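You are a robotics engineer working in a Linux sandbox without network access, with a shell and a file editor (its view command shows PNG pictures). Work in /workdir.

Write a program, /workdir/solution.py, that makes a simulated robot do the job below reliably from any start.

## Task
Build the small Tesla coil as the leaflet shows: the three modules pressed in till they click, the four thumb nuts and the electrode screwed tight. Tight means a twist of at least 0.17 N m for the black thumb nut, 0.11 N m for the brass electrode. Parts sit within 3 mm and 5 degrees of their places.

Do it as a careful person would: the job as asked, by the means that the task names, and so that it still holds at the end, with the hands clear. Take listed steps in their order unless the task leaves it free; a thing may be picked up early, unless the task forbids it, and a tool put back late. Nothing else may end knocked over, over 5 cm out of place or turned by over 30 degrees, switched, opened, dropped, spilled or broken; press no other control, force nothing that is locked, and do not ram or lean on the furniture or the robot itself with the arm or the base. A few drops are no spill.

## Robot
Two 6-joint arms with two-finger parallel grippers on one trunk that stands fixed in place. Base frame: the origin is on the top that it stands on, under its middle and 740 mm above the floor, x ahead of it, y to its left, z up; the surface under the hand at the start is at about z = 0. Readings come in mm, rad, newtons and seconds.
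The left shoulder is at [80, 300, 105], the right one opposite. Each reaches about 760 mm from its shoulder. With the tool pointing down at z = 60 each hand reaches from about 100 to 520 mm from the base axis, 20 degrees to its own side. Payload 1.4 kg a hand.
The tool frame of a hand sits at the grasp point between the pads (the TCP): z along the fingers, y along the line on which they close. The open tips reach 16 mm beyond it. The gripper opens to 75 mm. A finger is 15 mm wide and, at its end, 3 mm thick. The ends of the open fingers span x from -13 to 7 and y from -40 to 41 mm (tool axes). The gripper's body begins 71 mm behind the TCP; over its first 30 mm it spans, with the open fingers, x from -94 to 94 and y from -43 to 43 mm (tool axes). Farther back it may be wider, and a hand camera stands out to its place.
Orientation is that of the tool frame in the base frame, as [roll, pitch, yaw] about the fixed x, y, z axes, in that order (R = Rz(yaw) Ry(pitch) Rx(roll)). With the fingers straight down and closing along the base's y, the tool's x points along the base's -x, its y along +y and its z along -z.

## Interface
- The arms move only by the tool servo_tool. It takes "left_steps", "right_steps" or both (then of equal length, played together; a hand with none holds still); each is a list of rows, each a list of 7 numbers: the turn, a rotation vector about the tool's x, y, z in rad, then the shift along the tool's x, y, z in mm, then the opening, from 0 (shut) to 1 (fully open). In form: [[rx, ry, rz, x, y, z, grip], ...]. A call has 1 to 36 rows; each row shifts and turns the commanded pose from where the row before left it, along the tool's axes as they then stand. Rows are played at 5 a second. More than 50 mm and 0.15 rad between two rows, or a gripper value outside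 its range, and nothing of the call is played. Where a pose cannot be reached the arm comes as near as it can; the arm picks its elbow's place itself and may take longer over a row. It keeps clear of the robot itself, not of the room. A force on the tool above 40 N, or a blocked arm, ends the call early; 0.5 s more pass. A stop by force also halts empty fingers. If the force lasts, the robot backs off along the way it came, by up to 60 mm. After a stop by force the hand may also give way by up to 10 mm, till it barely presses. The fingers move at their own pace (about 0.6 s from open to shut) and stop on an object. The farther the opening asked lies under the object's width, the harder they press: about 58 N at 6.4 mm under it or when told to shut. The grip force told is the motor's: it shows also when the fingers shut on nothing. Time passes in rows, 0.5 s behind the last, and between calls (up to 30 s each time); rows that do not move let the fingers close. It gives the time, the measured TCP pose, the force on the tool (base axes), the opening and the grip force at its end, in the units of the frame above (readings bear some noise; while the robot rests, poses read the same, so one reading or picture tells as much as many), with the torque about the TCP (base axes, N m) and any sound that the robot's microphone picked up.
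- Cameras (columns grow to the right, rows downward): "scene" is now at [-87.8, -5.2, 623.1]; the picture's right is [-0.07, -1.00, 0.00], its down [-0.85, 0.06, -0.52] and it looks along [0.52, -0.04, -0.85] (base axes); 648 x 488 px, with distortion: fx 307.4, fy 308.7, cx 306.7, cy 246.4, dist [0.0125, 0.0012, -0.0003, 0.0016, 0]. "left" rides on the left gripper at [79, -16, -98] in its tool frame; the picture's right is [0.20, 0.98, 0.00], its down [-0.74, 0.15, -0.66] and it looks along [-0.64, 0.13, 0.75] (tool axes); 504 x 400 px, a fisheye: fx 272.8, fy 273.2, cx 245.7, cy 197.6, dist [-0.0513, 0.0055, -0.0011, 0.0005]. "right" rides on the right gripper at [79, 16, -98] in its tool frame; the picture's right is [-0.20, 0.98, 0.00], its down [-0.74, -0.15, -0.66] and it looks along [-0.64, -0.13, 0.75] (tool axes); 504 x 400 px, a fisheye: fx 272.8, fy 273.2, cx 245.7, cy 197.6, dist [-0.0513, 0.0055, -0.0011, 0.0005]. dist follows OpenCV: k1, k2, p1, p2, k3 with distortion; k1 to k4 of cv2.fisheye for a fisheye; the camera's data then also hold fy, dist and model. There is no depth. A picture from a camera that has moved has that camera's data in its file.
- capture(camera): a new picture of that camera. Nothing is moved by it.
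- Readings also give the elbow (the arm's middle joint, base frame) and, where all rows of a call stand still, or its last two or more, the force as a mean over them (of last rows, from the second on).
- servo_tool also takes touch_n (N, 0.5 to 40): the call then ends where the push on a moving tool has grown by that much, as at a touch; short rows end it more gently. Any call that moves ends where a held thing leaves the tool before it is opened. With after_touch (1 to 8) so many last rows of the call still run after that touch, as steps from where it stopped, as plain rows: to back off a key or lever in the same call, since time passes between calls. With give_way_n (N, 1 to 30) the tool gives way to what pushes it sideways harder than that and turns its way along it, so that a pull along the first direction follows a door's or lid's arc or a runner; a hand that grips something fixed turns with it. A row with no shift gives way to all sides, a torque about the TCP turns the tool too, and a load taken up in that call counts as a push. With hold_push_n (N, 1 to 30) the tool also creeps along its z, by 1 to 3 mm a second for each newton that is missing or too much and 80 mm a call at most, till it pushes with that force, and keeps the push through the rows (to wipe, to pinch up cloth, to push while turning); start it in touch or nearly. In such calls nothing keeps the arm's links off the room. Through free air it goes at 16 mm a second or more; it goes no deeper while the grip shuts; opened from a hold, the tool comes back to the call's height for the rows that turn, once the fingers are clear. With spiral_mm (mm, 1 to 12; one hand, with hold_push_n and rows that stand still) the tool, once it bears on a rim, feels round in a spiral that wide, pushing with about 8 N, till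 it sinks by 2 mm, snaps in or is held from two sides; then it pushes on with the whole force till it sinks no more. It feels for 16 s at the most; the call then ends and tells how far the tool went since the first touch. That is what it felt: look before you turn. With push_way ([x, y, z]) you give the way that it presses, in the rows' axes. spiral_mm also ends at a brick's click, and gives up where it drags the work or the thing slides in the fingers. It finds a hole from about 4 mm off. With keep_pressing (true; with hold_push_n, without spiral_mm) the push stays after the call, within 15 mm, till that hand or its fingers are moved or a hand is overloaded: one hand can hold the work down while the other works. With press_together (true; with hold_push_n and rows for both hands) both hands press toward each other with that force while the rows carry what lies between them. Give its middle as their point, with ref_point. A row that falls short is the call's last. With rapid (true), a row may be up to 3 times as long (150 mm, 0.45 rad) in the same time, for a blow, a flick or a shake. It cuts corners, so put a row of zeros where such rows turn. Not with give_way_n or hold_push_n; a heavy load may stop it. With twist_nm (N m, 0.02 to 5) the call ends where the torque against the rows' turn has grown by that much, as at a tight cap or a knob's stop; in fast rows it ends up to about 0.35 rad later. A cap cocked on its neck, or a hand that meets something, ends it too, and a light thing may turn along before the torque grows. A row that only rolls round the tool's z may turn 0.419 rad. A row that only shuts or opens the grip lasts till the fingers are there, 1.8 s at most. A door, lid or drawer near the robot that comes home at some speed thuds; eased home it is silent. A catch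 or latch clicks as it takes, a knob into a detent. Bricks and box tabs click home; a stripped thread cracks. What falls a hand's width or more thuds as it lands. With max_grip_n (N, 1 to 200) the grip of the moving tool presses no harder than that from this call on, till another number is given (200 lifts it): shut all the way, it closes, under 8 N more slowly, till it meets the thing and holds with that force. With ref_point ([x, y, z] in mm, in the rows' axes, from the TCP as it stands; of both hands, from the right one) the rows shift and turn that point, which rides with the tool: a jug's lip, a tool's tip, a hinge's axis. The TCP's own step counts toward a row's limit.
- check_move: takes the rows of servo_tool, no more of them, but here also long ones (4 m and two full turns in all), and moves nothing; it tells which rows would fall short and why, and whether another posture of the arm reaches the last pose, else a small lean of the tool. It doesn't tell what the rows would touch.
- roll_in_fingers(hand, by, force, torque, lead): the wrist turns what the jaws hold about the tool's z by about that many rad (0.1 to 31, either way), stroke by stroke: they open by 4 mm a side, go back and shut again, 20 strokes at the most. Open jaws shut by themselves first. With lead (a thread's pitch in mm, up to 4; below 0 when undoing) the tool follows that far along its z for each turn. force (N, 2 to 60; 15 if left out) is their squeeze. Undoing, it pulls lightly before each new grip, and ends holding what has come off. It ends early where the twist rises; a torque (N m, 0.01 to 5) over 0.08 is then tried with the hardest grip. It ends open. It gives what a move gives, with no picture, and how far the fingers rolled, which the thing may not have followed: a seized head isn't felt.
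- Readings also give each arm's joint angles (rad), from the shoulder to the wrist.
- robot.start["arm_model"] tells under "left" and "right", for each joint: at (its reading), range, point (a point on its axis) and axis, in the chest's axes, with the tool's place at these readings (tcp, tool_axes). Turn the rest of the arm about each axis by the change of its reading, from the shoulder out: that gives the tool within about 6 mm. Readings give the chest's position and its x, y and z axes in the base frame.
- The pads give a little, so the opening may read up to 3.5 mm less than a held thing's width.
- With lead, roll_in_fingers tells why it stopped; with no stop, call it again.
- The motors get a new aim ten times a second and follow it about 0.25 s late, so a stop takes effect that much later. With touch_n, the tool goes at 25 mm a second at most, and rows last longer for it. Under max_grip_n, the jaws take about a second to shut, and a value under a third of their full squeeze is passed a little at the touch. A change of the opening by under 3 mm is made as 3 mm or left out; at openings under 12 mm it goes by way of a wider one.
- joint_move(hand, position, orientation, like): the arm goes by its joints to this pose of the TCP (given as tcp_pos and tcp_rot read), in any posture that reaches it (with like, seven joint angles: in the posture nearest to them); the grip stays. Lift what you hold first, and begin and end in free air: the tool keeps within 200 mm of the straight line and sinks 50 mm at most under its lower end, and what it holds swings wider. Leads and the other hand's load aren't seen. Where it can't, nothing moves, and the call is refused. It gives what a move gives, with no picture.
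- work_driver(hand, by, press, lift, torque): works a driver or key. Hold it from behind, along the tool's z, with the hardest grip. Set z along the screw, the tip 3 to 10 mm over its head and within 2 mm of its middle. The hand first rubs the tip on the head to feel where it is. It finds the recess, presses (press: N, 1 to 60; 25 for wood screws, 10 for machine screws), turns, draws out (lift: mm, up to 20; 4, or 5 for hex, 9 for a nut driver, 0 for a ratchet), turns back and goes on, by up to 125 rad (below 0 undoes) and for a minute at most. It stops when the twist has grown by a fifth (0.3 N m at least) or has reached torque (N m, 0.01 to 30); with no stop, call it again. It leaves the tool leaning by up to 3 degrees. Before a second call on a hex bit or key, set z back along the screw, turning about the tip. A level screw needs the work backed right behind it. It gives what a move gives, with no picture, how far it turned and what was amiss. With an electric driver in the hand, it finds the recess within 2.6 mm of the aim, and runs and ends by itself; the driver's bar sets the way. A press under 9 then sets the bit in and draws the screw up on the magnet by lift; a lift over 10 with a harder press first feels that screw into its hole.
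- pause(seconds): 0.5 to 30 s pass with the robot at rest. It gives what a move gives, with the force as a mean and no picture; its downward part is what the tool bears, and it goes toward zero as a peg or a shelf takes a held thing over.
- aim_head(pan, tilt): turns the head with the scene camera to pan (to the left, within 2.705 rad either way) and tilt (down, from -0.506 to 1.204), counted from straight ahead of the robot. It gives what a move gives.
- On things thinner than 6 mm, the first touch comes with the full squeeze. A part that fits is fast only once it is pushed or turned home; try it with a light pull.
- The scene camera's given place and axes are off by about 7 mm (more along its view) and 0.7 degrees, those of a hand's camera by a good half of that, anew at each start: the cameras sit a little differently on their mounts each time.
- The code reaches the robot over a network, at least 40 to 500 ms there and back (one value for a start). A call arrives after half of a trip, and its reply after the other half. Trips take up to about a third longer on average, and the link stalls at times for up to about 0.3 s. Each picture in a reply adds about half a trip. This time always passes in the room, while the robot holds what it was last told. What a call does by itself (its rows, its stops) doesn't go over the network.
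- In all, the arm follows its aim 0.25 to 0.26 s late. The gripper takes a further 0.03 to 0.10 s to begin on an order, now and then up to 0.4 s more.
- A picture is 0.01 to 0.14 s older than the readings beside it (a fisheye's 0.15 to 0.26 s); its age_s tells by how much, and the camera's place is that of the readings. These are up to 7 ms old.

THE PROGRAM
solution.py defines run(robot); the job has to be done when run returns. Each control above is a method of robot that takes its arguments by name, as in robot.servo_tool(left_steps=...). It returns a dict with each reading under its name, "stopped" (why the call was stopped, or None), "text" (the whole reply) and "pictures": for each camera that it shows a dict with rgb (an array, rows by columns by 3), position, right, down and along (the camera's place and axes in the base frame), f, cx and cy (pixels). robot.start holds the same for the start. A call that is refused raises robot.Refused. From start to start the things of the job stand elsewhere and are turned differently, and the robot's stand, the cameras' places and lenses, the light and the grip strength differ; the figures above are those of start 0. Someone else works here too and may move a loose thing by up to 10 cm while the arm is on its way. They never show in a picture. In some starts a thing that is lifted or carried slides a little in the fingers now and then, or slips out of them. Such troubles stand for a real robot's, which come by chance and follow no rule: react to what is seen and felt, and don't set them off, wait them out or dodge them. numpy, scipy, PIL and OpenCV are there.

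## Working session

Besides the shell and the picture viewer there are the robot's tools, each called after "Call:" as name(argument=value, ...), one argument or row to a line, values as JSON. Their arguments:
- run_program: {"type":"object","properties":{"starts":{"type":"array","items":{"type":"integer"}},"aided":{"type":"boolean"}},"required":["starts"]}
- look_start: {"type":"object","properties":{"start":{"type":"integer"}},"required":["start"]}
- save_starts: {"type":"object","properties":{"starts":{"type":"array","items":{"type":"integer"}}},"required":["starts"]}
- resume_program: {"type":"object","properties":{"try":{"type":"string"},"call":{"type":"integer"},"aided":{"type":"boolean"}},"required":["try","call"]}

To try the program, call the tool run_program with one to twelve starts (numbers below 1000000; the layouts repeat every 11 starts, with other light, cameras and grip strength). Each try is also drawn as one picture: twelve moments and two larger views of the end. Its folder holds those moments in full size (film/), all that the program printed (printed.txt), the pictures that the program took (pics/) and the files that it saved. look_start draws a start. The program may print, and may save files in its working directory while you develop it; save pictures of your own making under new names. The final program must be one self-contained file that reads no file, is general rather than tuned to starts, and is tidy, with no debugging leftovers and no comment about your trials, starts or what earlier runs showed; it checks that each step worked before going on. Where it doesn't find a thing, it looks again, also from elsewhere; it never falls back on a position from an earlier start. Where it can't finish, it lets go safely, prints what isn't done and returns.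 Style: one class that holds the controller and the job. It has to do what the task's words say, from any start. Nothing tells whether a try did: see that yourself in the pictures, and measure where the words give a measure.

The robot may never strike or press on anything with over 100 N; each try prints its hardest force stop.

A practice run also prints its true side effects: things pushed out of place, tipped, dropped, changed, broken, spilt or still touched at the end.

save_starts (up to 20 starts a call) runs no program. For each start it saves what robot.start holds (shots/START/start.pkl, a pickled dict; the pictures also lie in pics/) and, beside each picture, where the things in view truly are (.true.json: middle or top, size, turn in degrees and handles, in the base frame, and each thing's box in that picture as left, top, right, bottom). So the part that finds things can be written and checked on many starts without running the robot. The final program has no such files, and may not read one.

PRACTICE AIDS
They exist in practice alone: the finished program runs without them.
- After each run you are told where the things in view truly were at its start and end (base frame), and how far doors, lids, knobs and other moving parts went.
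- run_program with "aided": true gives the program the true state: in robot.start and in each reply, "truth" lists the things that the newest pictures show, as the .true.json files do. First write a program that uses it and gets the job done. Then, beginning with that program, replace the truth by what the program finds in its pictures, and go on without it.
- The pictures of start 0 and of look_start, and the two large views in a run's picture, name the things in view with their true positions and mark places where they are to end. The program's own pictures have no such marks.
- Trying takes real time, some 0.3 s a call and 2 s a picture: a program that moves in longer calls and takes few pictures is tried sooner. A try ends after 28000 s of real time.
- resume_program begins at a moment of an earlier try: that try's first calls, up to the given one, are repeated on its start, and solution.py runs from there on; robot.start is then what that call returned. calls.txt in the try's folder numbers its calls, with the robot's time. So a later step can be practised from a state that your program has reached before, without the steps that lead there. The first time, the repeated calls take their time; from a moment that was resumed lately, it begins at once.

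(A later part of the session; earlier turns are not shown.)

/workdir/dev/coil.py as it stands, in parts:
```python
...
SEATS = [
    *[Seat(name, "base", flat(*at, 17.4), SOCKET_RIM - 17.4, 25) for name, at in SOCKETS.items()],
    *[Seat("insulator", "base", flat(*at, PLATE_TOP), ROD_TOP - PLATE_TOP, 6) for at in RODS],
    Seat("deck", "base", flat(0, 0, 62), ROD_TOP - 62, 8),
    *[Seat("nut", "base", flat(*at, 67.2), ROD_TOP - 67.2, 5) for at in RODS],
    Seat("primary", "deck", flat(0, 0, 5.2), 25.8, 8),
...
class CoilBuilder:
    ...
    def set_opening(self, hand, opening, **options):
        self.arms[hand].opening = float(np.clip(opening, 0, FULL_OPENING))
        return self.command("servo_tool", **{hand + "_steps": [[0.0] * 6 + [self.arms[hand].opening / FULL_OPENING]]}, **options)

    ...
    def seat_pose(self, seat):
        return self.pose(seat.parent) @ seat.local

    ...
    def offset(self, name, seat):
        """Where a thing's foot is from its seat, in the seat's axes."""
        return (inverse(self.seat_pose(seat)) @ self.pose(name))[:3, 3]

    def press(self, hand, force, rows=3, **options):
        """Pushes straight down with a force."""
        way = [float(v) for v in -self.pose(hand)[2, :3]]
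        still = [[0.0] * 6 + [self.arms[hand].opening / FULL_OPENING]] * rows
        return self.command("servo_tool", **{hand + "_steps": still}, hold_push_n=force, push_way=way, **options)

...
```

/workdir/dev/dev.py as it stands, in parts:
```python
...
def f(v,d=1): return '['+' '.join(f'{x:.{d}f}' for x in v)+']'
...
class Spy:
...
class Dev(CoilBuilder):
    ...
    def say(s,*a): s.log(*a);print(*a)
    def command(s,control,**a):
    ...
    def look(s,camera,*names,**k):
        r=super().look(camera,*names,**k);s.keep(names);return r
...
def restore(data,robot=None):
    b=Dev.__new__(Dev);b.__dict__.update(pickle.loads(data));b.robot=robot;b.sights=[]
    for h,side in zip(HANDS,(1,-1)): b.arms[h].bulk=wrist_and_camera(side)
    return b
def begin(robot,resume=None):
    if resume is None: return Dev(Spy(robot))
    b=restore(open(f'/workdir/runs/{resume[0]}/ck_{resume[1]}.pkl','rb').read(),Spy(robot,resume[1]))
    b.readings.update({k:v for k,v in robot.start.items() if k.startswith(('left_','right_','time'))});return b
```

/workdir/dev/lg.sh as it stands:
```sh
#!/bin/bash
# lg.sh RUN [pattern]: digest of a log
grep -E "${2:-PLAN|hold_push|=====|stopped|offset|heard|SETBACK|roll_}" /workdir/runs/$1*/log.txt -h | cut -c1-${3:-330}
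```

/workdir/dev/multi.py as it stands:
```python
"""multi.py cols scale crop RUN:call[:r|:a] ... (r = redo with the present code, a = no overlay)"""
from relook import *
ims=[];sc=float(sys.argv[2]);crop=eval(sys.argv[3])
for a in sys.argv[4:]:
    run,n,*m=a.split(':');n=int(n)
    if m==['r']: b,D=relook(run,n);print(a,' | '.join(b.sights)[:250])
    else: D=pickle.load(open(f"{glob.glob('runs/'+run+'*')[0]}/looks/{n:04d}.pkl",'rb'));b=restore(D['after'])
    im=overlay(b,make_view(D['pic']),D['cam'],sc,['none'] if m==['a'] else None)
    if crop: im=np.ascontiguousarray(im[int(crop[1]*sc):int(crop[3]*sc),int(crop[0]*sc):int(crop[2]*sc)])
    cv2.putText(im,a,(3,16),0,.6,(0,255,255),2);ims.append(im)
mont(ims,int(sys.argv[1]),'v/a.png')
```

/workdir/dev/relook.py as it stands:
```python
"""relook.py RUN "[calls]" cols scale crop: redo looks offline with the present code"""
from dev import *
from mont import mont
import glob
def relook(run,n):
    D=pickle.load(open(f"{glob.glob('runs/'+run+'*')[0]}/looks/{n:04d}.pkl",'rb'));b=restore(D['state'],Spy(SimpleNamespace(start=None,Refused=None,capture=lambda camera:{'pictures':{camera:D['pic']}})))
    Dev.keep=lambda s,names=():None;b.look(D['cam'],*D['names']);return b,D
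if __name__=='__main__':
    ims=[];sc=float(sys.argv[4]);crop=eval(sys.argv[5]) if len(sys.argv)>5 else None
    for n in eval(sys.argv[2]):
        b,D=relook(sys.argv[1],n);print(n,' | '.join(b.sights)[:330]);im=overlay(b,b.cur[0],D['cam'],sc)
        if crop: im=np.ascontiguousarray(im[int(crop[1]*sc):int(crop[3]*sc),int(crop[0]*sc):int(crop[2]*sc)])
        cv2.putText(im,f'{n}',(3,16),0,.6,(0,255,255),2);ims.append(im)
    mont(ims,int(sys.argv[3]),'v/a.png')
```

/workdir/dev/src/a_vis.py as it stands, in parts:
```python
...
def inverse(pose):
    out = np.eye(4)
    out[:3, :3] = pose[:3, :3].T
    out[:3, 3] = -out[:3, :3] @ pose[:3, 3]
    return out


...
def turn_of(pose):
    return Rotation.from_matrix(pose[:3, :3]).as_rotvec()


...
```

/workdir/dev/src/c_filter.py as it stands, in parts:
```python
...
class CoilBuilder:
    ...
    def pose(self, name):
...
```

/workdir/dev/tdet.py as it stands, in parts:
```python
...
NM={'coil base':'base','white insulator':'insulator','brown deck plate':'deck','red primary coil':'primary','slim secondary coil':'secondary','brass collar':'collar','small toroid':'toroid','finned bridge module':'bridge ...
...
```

Call:
run_program(
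  starts=[0,1],
  aided=true,
)

```text
start 0: the program ran to its end; ended at 102 s after 58 calls; force stops 0; side effects: none; picture: runs/010_start0/film.png
truly, at the start (base frame, mm): coil base middle [231.0, 28.0, 41.0], turned -75.0 degrees; white insulator middle [261.0, 266.0, 34.0], turned -89.0 degrees; white insulator middle [311.0, 266.0, 34.0], turned -89.0 degrees; white insulator middle [361.0, 267.0, 34.0], turned -89.0 degrees; white insulator middle [411.0, 267.0, 34.0], turned -89.0 degrees; brown deck plate middle [246.0, -190.0, 16.0], turned -87.0 degrees; red primary coil middle [283.0, -387.0, 17.0], turned -95.0 degrees; slim secondary coil middle [378.0, -109.0, 72.0], turned -95.0 degrees; brass collar middle [198.0, -369.0, 6.0], turned -61.0 degrees; small toroid middle [401.0, -234.0, 14.0], turned -86.0 degrees; finned bridge module middle [134.0, 184.0, 17.0], turned -102.0 degrees; yellow tank capacitor middle [258.0, 181.0, 17.0], turned -120.0 degrees; blue driver module middle [400.0, 182.0, 13.0], turned -101.0 degrees; black thumb nut middle [410.0, 369.0, 7.0], turned -144.0 degrees; black thumb nut middle [190.0, 240.0, 7.0], turned 148.0 degrees; black thumb nut middle [289.0, 337.0, 7.0], turned -163.0 degrees
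truly, at the end (base frame, mm): coil base middle [231.0, 28.0, 41.0], turned -75.0 degrees; white insulator middle [261.0, 266.0, 34.0], turned -89.0 degrees; white insulator middle [311.0, 266.0, 34.0], turned -89.0 degrees; white insulator middle [361.0, 267.0, 34.0], turned -89.0 degrees; white insulator middle [411.0, 267.0, 34.0], turned -89.0 degrees; brown deck plate middle [246.0, -190.0, 16.0], turned -87.0 degrees; red primary coil middle [283.0, -387.0, 17.0], turned -95.0 degrees; slim secondary coil middle [378.0, -109.0, 72.0], turned -95.0 degrees; brass collar middle [198.0, -369.0, 6.0], turned -61.0 degrees; small toroid middle [401.0, -234.0, 14.0], turned -86.0 degrees; finned bridge module middle [134.0, 184.0, 17.0], turned -102.0 degrees; yellow tank capacitor middle [255.0, -1.0, 35.0], turned -75.0 degrees; blue driver module middle [198.0, 19.0, 31.0], turned -75.0 degrees; black thumb nut middle [410.0, 369.0, 7.0], turned -144.0 degrees; black thumb nut middle [190.0, 240.0, 7.0], turned 148.0 degrees; black thumb nut middle [289.0, 337.0, 7.0], turned -163.0 degrees
driver offset [-0.5 -0.1 -1.1]
tank offset [-0.5 0.2 0.2]
SETBACK the fingers missed the bridge

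start 1: the program ran to its end; ended at 329 s after 149 calls; force stops 0; side effects: none; picture: runs/010_start1/film.png
truly, at the start (base frame, mm): coil base middle [253.0, -181.0, 41.0], turned -91.0 degrees; white insulator middle [257.0, 40.0, 34.0], turned -85.0 degrees; white insulator middle [307.0, 44.0, 34.0], turned -85.0 degrees; white insulator middle [357.0, 49.0, 34.0], turned -85.0 degrees; white insulator middle [407.0, 54.0, 34.0], turned -85.0 degrees; brown deck plate middle [260.0, -390.0, 16.0], turned -90.0 degrees; red primary coil middle [304.0, -563.0, 17.0], turned -62.0 degrees; slim secondary coil middle [420.0, -213.0, 72.0], turned -111.0 degrees; brass collar middle [139.0, -490.0, 6.0], turned -106.0 degrees; small toroid middle [465.0, -326.0, 14.0], turned -53.0 degrees; finned bridge module middle [101.0, -78.0, 17.0], turned -71.0 degrees; yellow tank capacitor middle [260.0, -41.0, 17.0], turned -108.0 degrees; blue driver module middle [312.0, -24.0, 13.0], turned -78.0 degrees; black thumb nut middle [376.0, 184.0, 7.0], turned 172.0 degrees; black thumb nut middle [374.0, 111.0, 7.0], turned -162.0 degrees; black thumb nut middle [331.0, 161.0, 7.0], turned -175.0 degrees
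truly, at the end (base frame, mm): coil base middle [253.0, -181.0, 41.0], turned -91.0 degrees; white insulator middle [314.0, -108.0, 38.0], turned -79.0 degrees; white insulator middle [192.0, -254.0, 38.0], turned -120.0 degrees; white insulator middle [196.0, -105.0, 38.0], turned -73.0 degrees; brown deck plate middle [253.0, -180.0, 78.0], turned -91.0 degrees; red primary coil middle [304.0, -563.0, 17.0], turned -62.0 degrees; slim secondary coil middle [420.0, -213.0, 72.0], turned -111.0 degrees; brass collar middle [139.0, -490.0, 6.0], turned -106.0 degrees; small toroid middle [465.0, -326.0, 14.0], turned -53.0 degrees; black thumb nut middle [376.0, 184.0, 7.0], turned 172.0 degrees; black thumb nut middle [374.0, 111.0, 7.0], turned -162.0 degrees; black thumb nut middle [331.0, 161.0, 7.0], turned -175.0 degrees; black thumb nut middle [160.0, 73.0, 7.0], turned -147.0 degrees; brass electrode middle [396.0, -493.0, 22.0], turned 155.0 degrees; insulator rack middle [332.0, 47.0, 11.0], turned -85.0 degrees; coil leaflet middle [575.0, 10.0, 133.0], turned -90.0 degrees
driver offset [-0.4 1.3 -0.3]
tank offset [0.1 -0.9 0.3]
bridge offset [-13.6 4.9 0.0]
insulator 1 offset [-9.4 6.6 -4.3]
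insulator 2 offset [-9.6 3.2 -4.0]
insulator 3 offset [-0.3 -2.0 9.3]
insulator 4 offset [-6.3 4.2 -0.3]
deck offset [2.8 0.1 -0.3]
```

```bash
cd /workdir; tail -12 runs/010_start0/log.txt | cut -c1-250; echo; dev/lg.sh 010_start1 "" 300
```

```text
#48 t91 servo l 1  d [-0.1 0.2 -0.5][0.0 0.0 0.0] miss [-1.6 -3.1 10.8] F [0 -1 1] M [0.01 0.05 0.04] w 51.9 g 0.1 {' as far as the arm can': "row 1 (row 1: the arm would meet the robot's body; short by 10.0 mm and 0.017 rad)"}
#49 t92 servo l 1  d [-0.1 0.0 -0.1][0.0 0.0 0.0] miss [-1.7 -3.1 10.7] F [2 -1 0] M [0.02 0.01 0.04] w 51.9 g 0.2 {' as far as the arm can': "row 1 (row 1: the arm would meet the robot's body; short by 11.0 mm and 0.017 rad)"}
#50 t92 LOOK left lef m0.69 n141 s0.8 [-0.0 0.1 0.1][-0.0 0.0 -0.0] | bri m0.60 n272 s1.1 [0.1 0.0 0.4][-0.1 0.0 -0.1] | bas m0.58 n190 s1.0 [0.4 -0.1 0.1][-0.0 -0.0 0.0] | rac m0.50 n102 s0.7 [0.1 -0.2 0.1] | ins1 m0.71 n84 s1.2 [-0.1 0.2 -0.2] | nu
#51 t94 servo l 3  d [0.8 1.1 -3.2][-0.0 -0.0 0.1] miss [-0.7 -2.0 30.4] F [-2 1 0] M [0.00 0.05 0.03] w 51.9 g 0.0 {' as far as the arm can': "row 1 (row 1: the arm would meet the robot's body; short by 9.0 mm and 0.0 rad)"}
#52 t95 servo l 3  d [0.0 -0.1 -0.1][0.0 0.0 0.0] miss [-0.7 -2.1 30.3] F [-1 0 1] M [0.02 0.06 0.03] w 51.9 g 0.0 {' as far as the arm can': "row 1 (row 1: the arm would meet the robot's body; short by 10.0 mm and 0.0 rad)"}
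#53 t96 servo l 3  d [0.0 0.1 0.0][0.0 0.0 0.0] miss [-0.7 -2.0 30.3] F [-1 0 1] M [0.05 0.01 0.01] w 51.9 g 0.1 {' as far as the arm can': "row 1 (row 1: the arm would meet the robot's body; short by 10.0 mm and 0.0 rad)"}
#54 t96 LOOK left lef m0.71 n140 s0.7 [-0.0 0.1 0.1][-0.0 0.0 -0.0] | bri m0.63 n276 s1.9 [0.3 0.6 0.2][-0.1 0.1 0.1] | bas m0.50 n183 s2.8 [0.8 0.4 0.3][-0.1 -0.0 0.1] | rac m0.71 n101 s1.7 [0.1 0.4 0.2] | ins1 m0.68 n75 s1.9 [-0.1 0.4 -0.0] | nut2 
#55 t98 servo l 3  d [0.0 0.0 0.0][0.0 0.0 0.0] miss [-1.2 -2.5 30.0] F [-0 1 0] M [-0.01 0.05 0.06] w 51.9 g 0.1 {' as far as the arm can': "row 1 (row 1: the arm would meet the robot's body; short by 11.0 mm and 0.0 rad)"}
#56 t99 servo l 3  d [-0.2 0.2 -0.5][0.0 0.0 -0.1] miss [-1.4 -2.3 29.5] F [0 0 -0] M [0.00 0.01 0.01] w 51.9 g 0.1 {' as far as the arm can': "row 1 (row 1: the arm would meet the robot's body; short by 8.0 mm and 0.0 rad)"}
#57 t100 servo l 2  d [0.3 -0.2 -4.9][-0.1 0.0 -0.1] miss [-1.1 -2.5 24.6] F [0 -0 1] M [0.03 0.02 -0.01] w 51.9 g 0.0 {' as far as the arm can': "row 1 (row 1: the arm would meet the robot's body; short by 10.0 mm and 0.0 rad)"}
#58 t102 servo l 1  d [0.7 0.1 -0.4][0.0 -0.1 -0.3] miss [0.7 0.1 -0.4] F [-0 -1 -1] M [-0.01 -0.03 0.00] w 0.0 g 41.9 
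#58 t102 SETBACK the fingers missed the bridge

#2 t4 ===== surveyed
#2 t4 PLAN driver ('right', '1.4', 'lean', 0, 'w', 20, '[52 31 73 76 -0 -53]', '[46 -6 114 72 -0 -43]') 0.3s
#18 t42 servo r 3 {'hold_push_n': 25, 'spiral_mm': 3} d [-1.3 0.5 -13.0][-0.2 -0.4 0.1] miss [-1.3 0.5 -13.0] F [0 3 10] M [-0.08 0.08 0.02] w 19.2 g 52.1 {'stopped': 'stopped in row 3 (right hand): it sank and bears again, or is held from two sides; the commanded pose is now t', ' since the first t
#21 t45 driver offset [-0.4 1.3 -0.3]
#21 t45 ===== driver
#21 t45 PLAN tank ('right', '1.1', 'lean', 0, 'w', 22, '[55 23 84 71 -3 -18]', '[32 -4 112 71 -3 -57]') 0.2s
#36 t66 servo r 3 {'hold_push_n': 25, 'spiral_mm': 3} d [-0.4 0.1 -13.6][-0.3 -0.1 0.1] miss [-0.4 0.1 -13.6] F [1 2 8] M [0.10 0.16 0.02] w 21.1 g 52.1 {'stopped': 'stopped in row 3 (right hand): it sank and bears again, or is held from two sides; the commanded pose is now t', ' since the first tou
#39 t69 tank offset [0.1 -0.9 0.3]
#39 t69 ===== tank
#39 t69 PLAN bridge ('right', '2.0', 'lean', 20, 'w', 30, '[79 -15 124 51 -13 -29]', '[33 -7 114 60 -19 -55]') 0.4s
#54 t108 servo r 3 {'hold_push_n': 25, 'spiral_mm': 3} d [-1.1 1.3 -10.0][-4.2 0.9 -0.1] miss [-1.1 1.3 -10.0] F [2 -1 10] M [-0.44 0.03 0.14] w 29.4 g 52.0 {' since the first touch': [-0.2, -0.3, -1.6]}
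#57 t110 bridge offset [-13.6 4.9 0.0]
#57 t110 ===== bridge
#57 t110 PLAN insulator 1 ('right', '0.9', 'lean', 0, 'w', 18, '[62 37 57 83 -3 -19]', '[10 6 99 72 -3 -4]') 1.5s
#72 t156 servo r 3 {'hold_push_n': 6, 'spiral_mm': 3} d [0.2 3.9 -72.2][-2.6 2.0 0.4] miss [0.2 3.9 -72.2] F [-5 -4 5] M [0.14 -0.06 0.06] w 16.1 g 52.2 {' since the first touch': [0.3, 0.0, 0.1]}
#75 t158 insulator 1 offset [-9.4 6.6 -4.3]
#75 t158 ===== insulator 1
#75 t158 PLAN insulator 2 ('right', '1.1', 'lean', 10, 'w', 18, '[53 34 61 74 2 32]', '[37 11 93 64 -2 7]') 1.5s
#91 t203 servo r 3 {'hold_push_n': 6, 'spiral_mm': 3} d [-1.5 3.8 -71.7][-1.9 0.7 0.8] miss [-1.5 3.8 -71.7] F [-4 -5 6] M [0.08 -0.05 -0.06] w 16.1 g 52.3 {' since the first touch': [0.2, 0.1, -0.1]}
#94 t205 insulator 2 offset [-9.6 3.2 -4.0]
#94 t205 ===== insulator 2
#94 t205 PLAN insulator 3 ('right', '1.4', 'lean', 10, 'w', 18, '[49 43 45 80 1 27]', '[15 -30 127 73 2 30]') 1.2s
#109 t237 servo r 3 {'hold_push_n': 6, 'spiral_mm': 3} d [-0.9 2.5 -59.8][0.1 0.2 0.4] miss [-0.9 2.5 -59.8] F [-1 0 1] M [-0.01 0.04 -0.03] w 16.1 g 51.9 
#112 t240 insulator 3 offset [-0.3 -2.0 9.3]
#112 t240 ===== insulator 3
#112 t240 PLAN insulator 4 ('right', '1.4', 'lean', 20, 'w', 18, '[46 42 48 67 0 9]', '[57 -15 119 55 1 12]') 1.2s
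#127 t283 servo r 3 {'hold_push_n': 6, 'spiral_mm': 3} d [-1.0 1.7 -70.1][-1.5 0.4 -0.5] miss [-1.0 1.7 -70.1] F [-1 -1 10] M [-0.14 0.08 0.03] w 15.8 g 52.0 {' since the first touch': [0.2, 0.3, -0.3]}
#130 t286 insulator 4 offset [-6.3 4.2 -0.3]
#130 t286 ===== insulator 4
#130 t286 PLAN deck ('right', '0.6', 'lean', 0, 'w', 31.4, '[-22 0 113 65 -3 -23]', '[26 -2 101 80 -3 26]') 0.4s
#146 t327 servo r 3 {'hold_push_n': 8, 'spiral_mm': 3} d [-0.8 1.4 -22.5][-1.3 0.2 -0.7] miss [-0.8 1.4 -22.5] F [-3 -1 4] M [0.42 -0.29 -0.10] w 30.1 g 52.4 {' since the first touch': [-0.4, 1.3, 0.4]}
#149 t329 deck offset [2.8 0.1 -0.3]
#149 t329 ===== deck
```

View /workdir/runs/010_start1/film.png

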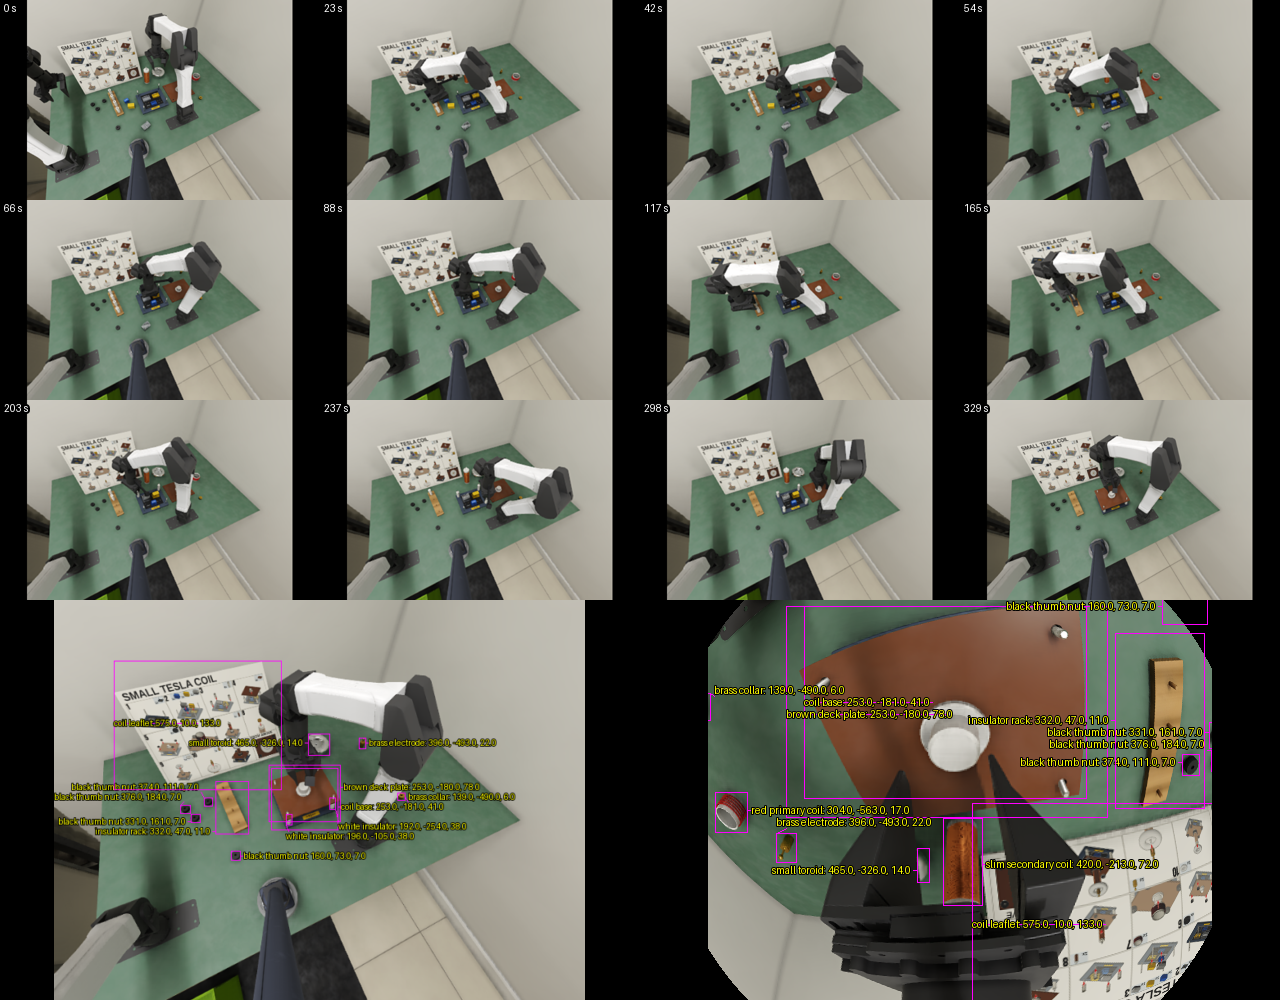

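```bash
cd /workdir; grep PLAN runs/010_start0/log.txt | cut -c1-200; sed -n '/^#46 /,/^#76 /p' runs/010_start1/log.txt | cut -c1-235; ls runs/010_start1/looks | tr '\n' ' '
```

```text
#2 t4 PLAN driver ('left', '1.1', 'lean', 0, 'w', 20, '[-24 23 85 72 -0 75]', '[-65 18 88 74 0 10]') 0.2s
#23 t49 PLAN tank ('left', '2.1', 'lean', 20, 'w', 22, '[-24 -7 117 70 24 90]', '[-55 11 95 54 11 13]') 0.3s
#44 t82 PLAN bridge ('left', '2.1', 'lean', 12, 'w', 30, '[-73 -8 123 75 -1 22]', '[-56 26 80 86 1 13]') 0.3s
#46 t82 servo r 1  d [-1.2 -0.2 -0.8][-0.2 0.3 0.0] miss [-1.2 -0.2 -0.8] F [-0 -2 0] M [0.05 -0.02 -0.02] w 29.4 g 51.5 
#47 t83 servo r 2  d [0.7 0.6 38.7][0.1 0.0 0.1] miss [0.5 1.0 -0.5] F [0 0 -2] M [0.01 -0.02 0.03] w 29.4 g 52.1 
#48 t86 servo r 12  d [179.8 -75.9 11.2][0.2 -2.0 -21.0] miss [0.2 -2.1 1.0] F [-1 -1 -0] M [-0.02 -0.02 -0.01] w 29.4 g 51.8 
#49 t86 LOOK right bri m0.39 n225 s1.9 [0.0 0.2 0.7][0.8 -0.1 -0.0] | bas m0.53 n734 s2.2 [-1.1 -0.1 -0.3][-0.2 0.2 -0.1] | tan m0.44 n52 s1.3 [0.2 0.2 0.7][-0.0 -0.0 0.0] | sec m0.69 n96 s1.1 [-0.2 0.1 -0.3] | dri m0.62 n46 s0.6 [-0.1
#50 t88 servo r 2  d [-1.7 2.7 -16.4][-0.5 0.6 0.7] miss [-0.9 0.4 0.3] F [0 -0 1] M [0.03 0.02 0.04] w 29.4 g 52.1 
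#51 t88 LOOK right bri m0.39 n228 s1.5 [-0.5 0.1 0.1][0.3 -0.1 -0.1] | bas m0.51 n759 s2.8 [-0.8 0.3 -0.1][-0.1 0.1 0.1] | tan m0.45 n67 s1.5 [0.0 -0.2 0.8][0.1 0.0 0.0] | sec m0.73 n73 s1.3 [-0.2 0.3 -0.2] | dri m0.65 n54 s0.8 [-0.1 -
#52 t90 servo r 1  d [0.4 1.0 -6.0][-0.7 -0.6 -0.3] miss [-0.3 0.8 -0.3] F [1 -1 1] M [0.03 0.06 0.00] w 29.4 g 51.7 
#53 t90 LOOK right bri m0.38 n230 s0.9 [-0.3 -0.0 0.1][0.2 -0.0 0.0] | bas m0.52 n778 s1.0 [-0.1 0.1 0.1][-0.1 0.0 0.0] | tan m0.55 n74 s0.7 [-0.1 -0.2 0.3][0.2 -0.0 -0.1] | sec m0.72 n74 s0.4 [-0.0 0.1 -0.0] | dri m0.65 n53 s0.4 [-0.0
#54 t108 servo r 3 {'hold_push_n': 25, 'spiral_mm': 3} d [-1.1 1.3 -10.0][-4.2 0.9 -0.1] miss [-1.1 1.3 -10.0] F [2 -1 10] M [-0.44 0.03 0.14] w 29.4 g 52.0 {' since the first touch': [-0.2, -0.3, -1.6]}
#55 t109 servo r 1  d [6.3 13.1 0.5][3.4 -0.9 0.2] miss [6.3 13.1 0.5] F [-1 -1 -0] M [-0.09 -0.01 0.02] w 44.3 g 0.1 
#56 t110 servo r 2  d [1.5 0.2 38.3][0.4 0.0 -0.2] miss [1.6 0.8 -0.8] F [-1 -0 -2] M [0.03 -0.09 -0.02] w 44.3 g 0.0 
#57 t110 LOOK right rig m0.75 n150 s0.2 [0.0 0.0 -0.0][-0.0 -0.0 -0.0] | bri m0.42 n209 s3.3 [0.1 -1.0 -3.3][-0.3 0.1 -0.1] | bas m0.48 n591 s1.4 [0.1 0.3 0.5][-0.1 0.0 -0.1] | sec m0.70 n70 s1.6 [-0.3 -0.3 -0.3] | tan m0.48 n33 s0.7 [
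#57 t110 bridge offset [-13.6 4.9 0.0]
#57 t110 ===== bridge
#57 t110 PLAN insulator 1 ('right', '0.9', 'lean', 0, 'w', 18, '[62 37 57 83 -3 -19]', '[10 6 99 72 -3 -4]') 1.5s
#58 t116 servo r 15  d [-25.3 173.6 6.5][-17.7 4.6 -8.0] miss [-0.3 2.2 2.6] F [2 2 2] M [0.02 0.01 0.02] w 40.3 g 0.0 
#59 t116 LOOK right rig m0.85 n155 s0.2 [0.0 0.0 -0.0][-0.0 0.0 -0.0] | ins1 m0.64 n122 s1.0 [0.7 -0.0 0.4][0.1 0.0 0.0] | rac m0.67 n106 s1.1 [0.3 0.2 0.1][0.0 -0.1 -0.1] | ins2 m0.66 n121 s0.7 [0.3 -0.2 0.1]
#60 t118 servo r 2  d [0.4 -3.2 -17.0][-1.1 0.1 -0.3] miss [-0.6 -1.1 1.0] F [0 -0 2] M [0.00 0.02 -0.05] w 40.3 g 0.1 
#61 t118 LOOK right rig m0.82 n152 s0.2 [0.0 0.0 -0.0][-0.0 0.0 0.0] | ins1 m0.53 n122 s1.9 [0.8 -0.3 0.2][0.1 0.1 0.0] | bas m0.60 n15 s0.6 [0.3 -0.1 0.2][-0.0 -0.0 0.0] | rac m0.67 n114 s0.7 [0.2 -0.0 -0.0] | ins2 m0.60 n112 s1.6 [0.
#62 t120 servo r 2  d [0.8 1.0 -28.1][0.4 -0.3 -0.0] miss [-0.4 -0.2 -1.5] F [1 2 2] M [0.02 0.06 0.04] w 40.3 g 0.0 
#63 t120 LOOK right rig m0.75 n151 s0.2 [-0.0 0.0 -0.0][0.0 0.0 0.0] | ins1 m0.47 n122 s0.7 [0.2 -0.2 -0.0][0.1 0.0 0.0] | rac m0.70 n124 s0.6 [0.2 -0.0 -0.0][-0.0 -0.0 0.0] | ins2 m0.53 n79 s1.1 [0.2 -0.2 0.1]
#64 t121 servo r 1  d [0.7 -0.5 -0.3][-0.1 0.0 0.3] miss [0.7 -0.5 -0.3] F [-0 1 1] M [-0.07 -0.02 -0.03] w 16.4 g 51.8 
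#65 t123 servo r 3  d [0.3 0.4 41.0][0.2 -0.1 0.1] miss [0.2 1.2 -1.0] F [1 3 0] M [0.03 0.00 0.01] w 16.4 g 51.5 
#66 t128 servo r 20  d [57.8 -301.6 52.2][-0.8 1.5 -67.1] miss [-1.1 -0.6 1.8] F [3 1 2] M [-0.04 0.02 0.02] w 16.1 g 51.4 
#67 t128 LOOK right ins1 m0.60 n87 s0.5 [0.1 -0.0 0.1][0.1 -0.3 0.0] | bas m0.48 n460 s3.8 [-0.8 -3.3 -1.5][-0.3 0.1 0.1] | dec m0.72 n202 s1.3 [-0.3 -0.2 0.4][-0.1 0.1 0.1] | sec m0.74 n54 s1.2 [-0.1 -0.3 -0.3] | rac m0.69 n74 s1.2 [-
#68 t130 servo r 2  d [0.8 -0.7 -18.1][0.0 0.4 -0.1] miss [-0.1 0.4 -0.5] F [-3 0 -2] M [-0.04 -0.01 -0.02] w 16.1 g 51.9 
#69 t130 LOOK right ins1 m0.59 n89 s0.4 [0.1 -0.0 0.1][0.0 -0.2 -0.0] | bas m0.48 n483 s1.6 [0.1 -0.5 -0.3][-0.0 0.0 -0.1] | dec m0.72 n209 s0.9 [-0.2 -0.2 0.1][-0.0 0.0 0.0] | sec m0.74 n46 s1.2 [-0.2 -0.3 -0.2] | rac m0.67 n66 s0.9 [
#70 t131 servo r 1  d [0.3 -0.6 -4.1][-0.1 -0.0 0.2] miss [-0.2 0.2 0.8] F [3 1 1] M [0.00 0.04 -0.01] w 16.1 g 51.9 
#71 t131 LOOK right ins1 m0.58 n90 s0.3 [0.0 -0.0 0.1][-0.0 -0.1 0.0] | bas m0.48 n484 s0.6 [0.1 -0.0 -0.1][-0.0 0.0 0.0] | dec m0.72 n212 s0.9 [0.1 -0.1 0.2][-0.1 -0.0 0.0] | sec m0.73 n43 s0.8 [-0.1 -0.2 -0.1] | rac m0.66 n68 s0.7 [-
#72 t156 servo r 3 {'hold_push_n': 6, 'spiral_mm': 3} d [0.2 3.9 -72.2][-2.6 2.0 0.4] miss [0.2 3.9 -72.2] F [-5 -4 5] M [0.14 -0.06 0.06] w 16.1 g 52.2 {' since the first touch': [0.3, 0.0, 0.1]}
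#73 t157 servo r 1  d [6.6 7.6 -2.4][1.9 -1.3 -0.7] miss [6.6 7.6 -2.4] F [-2 -1 -0] M [-0.05 0.01 0.02] w 31.9 g 0.0 
#74 t158 servo r 3  d [1.3 0.4 40.0][0.5 -0.4 0.3] miss [1.6 1.0 -2.0] F [-1 1 -0] M [-0.07 -0.01 -0.01] w 31.9 g 0.1 
#75 t158 LOOK right rig m0.68 n140 s0.6 [-0.0 0.0 -0.0][-0.0 0.0 0.0] | ins1!NO m0.05 n76 s0.9 [0.3 0.5 0.3][-0.1 0.1 -0.0] | bas m0.46 n543 s2.3 [-1.3 -0.2 -0.5][-0.1 0.1 0.1] | dec m0.73 n223 s1.3 [0.3 -0.3 0.1] | sec m0.78 n58 s1.0 
#75 t158 insulator 1 offset [-9.4 6.6 -4.3]
#75 t158 ===== insulator 1
#75 t158 PLAN insulator 2 ('right', '1.1', 'lean', 10, 'w', 18, '[53 34 61 74 2 32]', '[37 11 93 64 -2 7]') 1.5s
#76 t165 servo r 15  d [-17.6 294.0 12.2][4.0 -7.8 7.2] miss [-1.7 -0.5 2.7] F [-4 -5 -2] M [-0.01 0.05 0.06] w 40.0 g 0.1 
0002.pkl 0004.pkl 0006.pkl 0008.pkl 0013.pkl 0015.pkl 0017.pkl 0021.pkl 0023.pkl 0025.pkl 0027.pkl 0031.pkl 0033.pkl 0035.pkl 0039.pkl 0041.pkl 0043.pkl 0045.pkl 0049.pkl 0051.pkl 0053.pkl 0057.pkl 0059.pkl 0061.pkl 0063.pkl 0067.pkl 0069.pkl 0071.pkl 0075.pkl 0077.pkl 0079.pkl 0081.pkl 0086.pkl 0088.pkl 0090.pkl 0094.pkl 0096.pkl 0098.pkl 0100.pkl 0104.pkl 0106.pkl 0108.pkl 0112.pkl 0114.pkl 0116.pkl 0118.pkl 0122.pkl 0124.pkl 0126.pkl 0130.pkl 0132.pkl 0134.pkl 0136.pkl 0140.pkl 0142.pkl 0145.pkl 0149.pkl 
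```

```bash
cd /workdir
python3 - <<'EOF'
p='/workdir/dev/dev.py';s=open(p).read()
s=s.replace("""    b=restore(open(f'/workdir/runs/{resume[0]}/ck_{resume[1]}.pkl','rb').read(),Spy(robot,resume[1]))
""","""    ck=f'/workdir/runs/{resume[0]}/ck_{resume[1]}.pkl'
    b=restore(open(ck,'rb').read() if os.path.exists(ck) else pickle.load(open(f'/workdir/runs/{resume[0]}/looks/{resume[1]:04d}.pkl','rb'))['after'],Spy(robot,resume[1]))
""")
s+='''
def truth(b,kind):
    return [(t['centre'],t.get('yaw'),{k:v for k,v in t.items() if k not in('name','centre','yaw','size','box')}) for t in b.robot.truth or [] if NM.get(t['name'])==kind]
def tail(n=30,w=260):
    print(''.join(l[:w].rstrip()+'\\n' for l in open('log.txt').readlines()[-n:]))
'''
open(p,'w').write(s)
EOF
cat > solution.py <<'EOF'
import sys; sys.path.insert(0,'/workdir/dev')
from dev import *
def run(robot):
    b=begin(robot,('010_start1',53));h='right';seat=SEATS[2]
    def st(tag,r): b.say(tag,'off',f(b.offset('bridge',seat)),'tilt',f(np.degrees(turn_of(inverse(b.seat_pose(seat))@b.pose('bridge')))),'F',r[h+'_force'],r.get(h+'_mean force'),'M',r[h+'_moment'],'heard',r.get('heard'),r['stopped'],f(np.degrees(r[h+'_joint angles'])),'t',r['time_s'])
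    st('start',b.command('pause',seconds=0.5))
    r=b.press(h,5,8);st('5',r);print(r['text'][:900])
    b.look(h,'bridge','base');print(truth(b,'bridge'),truth(b,'base'))
    for F in (12,20,28,10,3,1):
        r=b.press(h,F,8);st(F,r)
    b.look(h,'bridge','base');print(truth(b,'bridge'))
    st('open',b.set_opening(h,44))
EOF
```

```text
(no output)
```

Call:
resume_program(
  try="010_start1",
  call=53,
  aided=true,
)

```text
start 1: the program ran to its end; ended at 110 s after 11 calls; force stops 0; side effects: none; picture: runs/011_start1/film.png
truly, at the start (base frame, mm): coil base middle [253.0, -181.0, 41.0], turned -91.0 degrees; white insulator middle [257.0, 40.0, 34.0], turned -85.0 degrees; white insulator middle [307.0, 44.0, 34.0], turned -85.0 degrees; white insulator middle [357.0, 49.0, 34.0], turned -85.0 degrees; white insulator middle [407.0, 54.0, 34.0], turned -85.0 degrees; brown deck plate middle [260.0, -390.0, 16.0], turned -90.0 degrees; red primary coil middle [304.0, -563.0, 17.0], turned -62.0 degrees; slim secondary coil middle [420.0, -213.0, 72.0], turned -111.0 degrees; brass collar middle [139.0, -490.0, 6.0], turned -106.0 degrees; small toroid middle [465.0, -326.0, 14.0], turned -53.0 degrees; finned bridge module middle [101.0, -78.0, 17.0], turned -71.0 degrees; yellow tank capacitor middle [260.0, -41.0, 17.0], turned -108.0 degrees; blue driver module middle [312.0, -24.0, 13.0], turned -78.0 degrees; black thumb nut middle [376.0, 184.0, 7.0], turned 172.0 degrees; black thumb nut middle [374.0, 111.0, 7.0], turned -162.0 degrees; black thumb nut middle [331.0, 161.0, 7.0], turned -175.0 degrees
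truly, at the end (base frame, mm): coil base middle [253.0, -181.0, 41.0], turned -91.0 degrees; white insulator middle [257.0, 40.0, 34.0], turned -85.0 degrees; white insulator middle [307.0, 44.0, 34.0], turned -85.0 degrees; white insulator middle [357.0, 49.0, 34.0], turned -85.0 degrees; white insulator middle [407.0, 54.0, 34.0], turned -85.0 degrees; brown deck plate middle [260.0, -390.0, 16.0], turned -90.0 degrees; red primary coil middle [304.0, -563.0, 17.0], turned -62.0 degrees; slim secondary coil middle [420.0, -213.0, 72.0], turned -111.0 degrees; small toroid middle [465.0, -326.0, 14.0], turned -53.0 degrees; finned bridge module middle [270.0, -148.0, 37.0], turned -92.0 degrees; yellow tank capacitor middle [268.0, -215.0, 35.0], turned -91.0 degrees; blue driver module middle [219.0, -180.0, 31.0], turned -91.0 degrees; black thumb nut middle [376.0, 184.0, 7.0], turned 172.0 degrees; black thumb nut middle [374.0, 111.0, 7.0], turned -162.0 degrees; black thumb nut middle [331.0, 161.0, 7.0], turned -175.0 degrees; black thumb nut middle [160.0, 73.0, 7.0], turned -147.0 degrees
.18, -0.66, 0.49] M [0.03, 0.01, 0.01] heard None None [34.2 -7.0 0.0 124.8 48.6 71.8 -53.7] t 91.2
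5 off [-0.8 -0.5 5.3] tilt [0.4 0.1 0.0] F [-0.9, -3.0, 3.3] [0.17, -0.77, 3.59] M [0.1, 0.06, 0.07] heard None None [34.3 -6.6 0.0 126.2 46.8 71.8 -53.5] t 93.5
time_s: 93.5
left_tcp_pos: [279.3, 299.0, 418.4]
left_tcp_rot: [-3.127, 1.344, -3.131]
left_force: [0.1, 0.7, 0.8]
left_mean force: [0.16, 0.05, -0.04]
left_moment: [0.0, 0.01, -0.02]
left_width: 75.0
left_grasp_force: 0.1
left_joint angles: [0.002, -0.693, 0.0, 1.539, 0.951, 1.569, 0.003]
left_elbow: [-89.0, 300.0, 308.1]
right_tcp_pos: [267.9, -135.9, 56.2]
right_tcp_rot: [-3.131, 0.394, -1.567]
right_force: [-0.9, -3.0, 3.3]
right_mean force: [0.17, -0.77, 3.59]
right_moment: [0.1, 0.06, 0.07]
right_width: 29.4
right_grasp_force: 51.6
right_joint angles: [0.599, -0.115, 0.0, 2.203, 0.817, 1.253, -0.934]
right_elbow: [50.9, -306.1, 367.0]
right joints allow a turn about the tool's z of: [3.316, -1.047]
chest position: [0.1, 0.1, 105.0]
chest axes: [[1.0, 0.0, 0.0], [0.0, 1.0, 0.0], [0.0, 0.0, 1.0]]
head pan, tilt: [-0.419, 1.028]
[([271.0, -146.0, 41.0], -92.0, {'tilt': 1, 'foot_top_z': [24.0, 58.0]})] [([253.0, -181.0, 41.0], -91.0, {'tilt': 0, 'foot_top_z': [0.0, 81.0]})]
12 off [-1.0 -0.6 5.2] tilt [0.4 0.2 -0.1] F [1.0, -1.7, 15.4] [0.58, -1.98, 12.92] M [0.14, 0.25, 0.03] heard None None [34.3 -6.6 0.0 126.3 46.6 71.8 -53.5] t 96.3
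20 off [-1.0 -0.8 4.7] tilt [0.6 0.3 -0.2] F [-2.0, -4.0, 19.5] [-0.15, -3.66, 19.38] M [0.2, 0.26, 0.06] heard None None [34.4 -6.8 0.0 126.6 46.4 71.8 -53.4] t 98.6
28 off [-0.3 -2.3 0.8] tilt [0.1 0.2 -0.3] F [-1.5, -5.7, 25.9] [-1.09, -5.45, 24.77] M [0.28, 0.42, 0.11] heard None None [34.3 -6.5 0.0 127.2 45.8 71.6 -53.3] t 100.9
10 off [-1.3 -0.5 4.8] tilt [0.5 0.4 -0.3] F [-1.4, -2.6, 10.5] [-1.39, -3.81, 13.62] M [0.12, 0.16, 0.01] heard None None [34.3 -6.8 0.0 126.6 46.3 71.7 -53.3] t 103.2
3 off [-1.5 -0.2 5.3] tilt [0.4 0.4 -0.3] F [-2.4, -2.7, 2.8] [-2.37, -3.13, 4.76] M [0.08, 0.05, 0.02] heard None None [34.3 -6.7 0.0 126.4 46.5 71.7 -53.3] t 105.5
1 off [-1.6 -0.2 5.3] tilt [0.4 0.4 -0.3] F [-1.6, -2.2, 2.0] [-2.27, -2.64, 3.01] M [0.08, 0.07, 0.04] heard None None [34.3 -6.7 0.0 126.3 46.5 71.7 -53.3] t 107.8
[([271.0, -146.0, 41.0], -92.0, {'tilt': 1, 'foot_top_z': [24.0, 58.0]})]
open off [-1.6 -0.1 4.4] tilt [0.2 0.3 -0.4] F [-2.6, -1.0, -2.2] [-2.31, -1.83, -0.09] M [0.06, 0.01, 0.0] heard None None [34.3 -6.2 0.0 126.0 46.6 71.7 -53.3] t 109.5
```

```bash
cd /workdir; python3 dev/multi.py 3 3 "(140,60,380,290)" 010_start1:43 010_start1:45 010_start1:53 010_start1:43:a 010_start1:45:a 010_start1:53:a; sed -n '/^#40 /,/^#46 /p' runs/010_start1/log.txt | cut -c1-200
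```

```text
#40 t76 servo r 23  d [-172.3 140.7 -7.0][20.0 4.1 20.2] miss [1.2 1.0 1.5] F [2 1 1] M [-0.04 -0.01 0.04] w 52.1 g 0.1 
#41 t76 LOOK right rig m0.79 n79 s0.4 [0.0 0.0 -0.0][-0.0 -0.0 -0.0] | bri m0.45 n215 s1.4 [0.3 1.2 0.8][0.2 0.0 -0.1] | bas m0.28 n187 s4.1 [-0.7 2.7 -1.0][0.1 -0.1 0.2] | rac!NO m0.09 n62 s0.0 [0.0 
#42 t78 servo r 2  d [-1.7 0.6 -17.8][0.0 0.3 0.1] miss [-0.1 -0.8 -0.5] F [1 3 0] M [-0.02 -0.05 -0.03] w 52.1 g 0.0 
#43 t78 LOOK right rig m0.86 n76 s0.3 [0.0 0.0 -0.0][-0.0 -0.0 -0.0] | bri m0.41 n231 s1.3 [-0.1 0.1 0.5][0.1 0.0 0.0] | bas m0.47 n195 s4.2 [-0.2 1.7 -0.2][0.2 -0.1 0.1] | rac m0.37 n53 s0.6 [0.1 0.0
#44 t79 servo r 2  d [0.3 1.2 -22.0][0.5 0.2 -0.1] miss [0.7 0.0 0.2] F [-1 0 2] M [-0.03 0.00 -0.01] w 52.1 g 0.0 
#45 t79 LOOK right rig m0.85 n86 s0.2 [0.0 -0.0 0.0][-0.0 -0.0 -0.0] | bri m0.39 n243 s2.6 [-0.3 0.3 1.0][0.1 0.0 0.0] | bas m0.44 n180 s2.4 [0.6 -0.3 0.5][0.1 -0.1 -0.0] | rac m0.49 n47 s0.9 [0.0 0.1
#46 t82 servo r 1  d [-1.2 -0.2 -0.8][-0.2 0.3 0.0] miss [-1.2 -0.2 -0.8] F [-0 -2 0] M [0.05 -0.02 -0.02] w 29.4 g 51.5 
```

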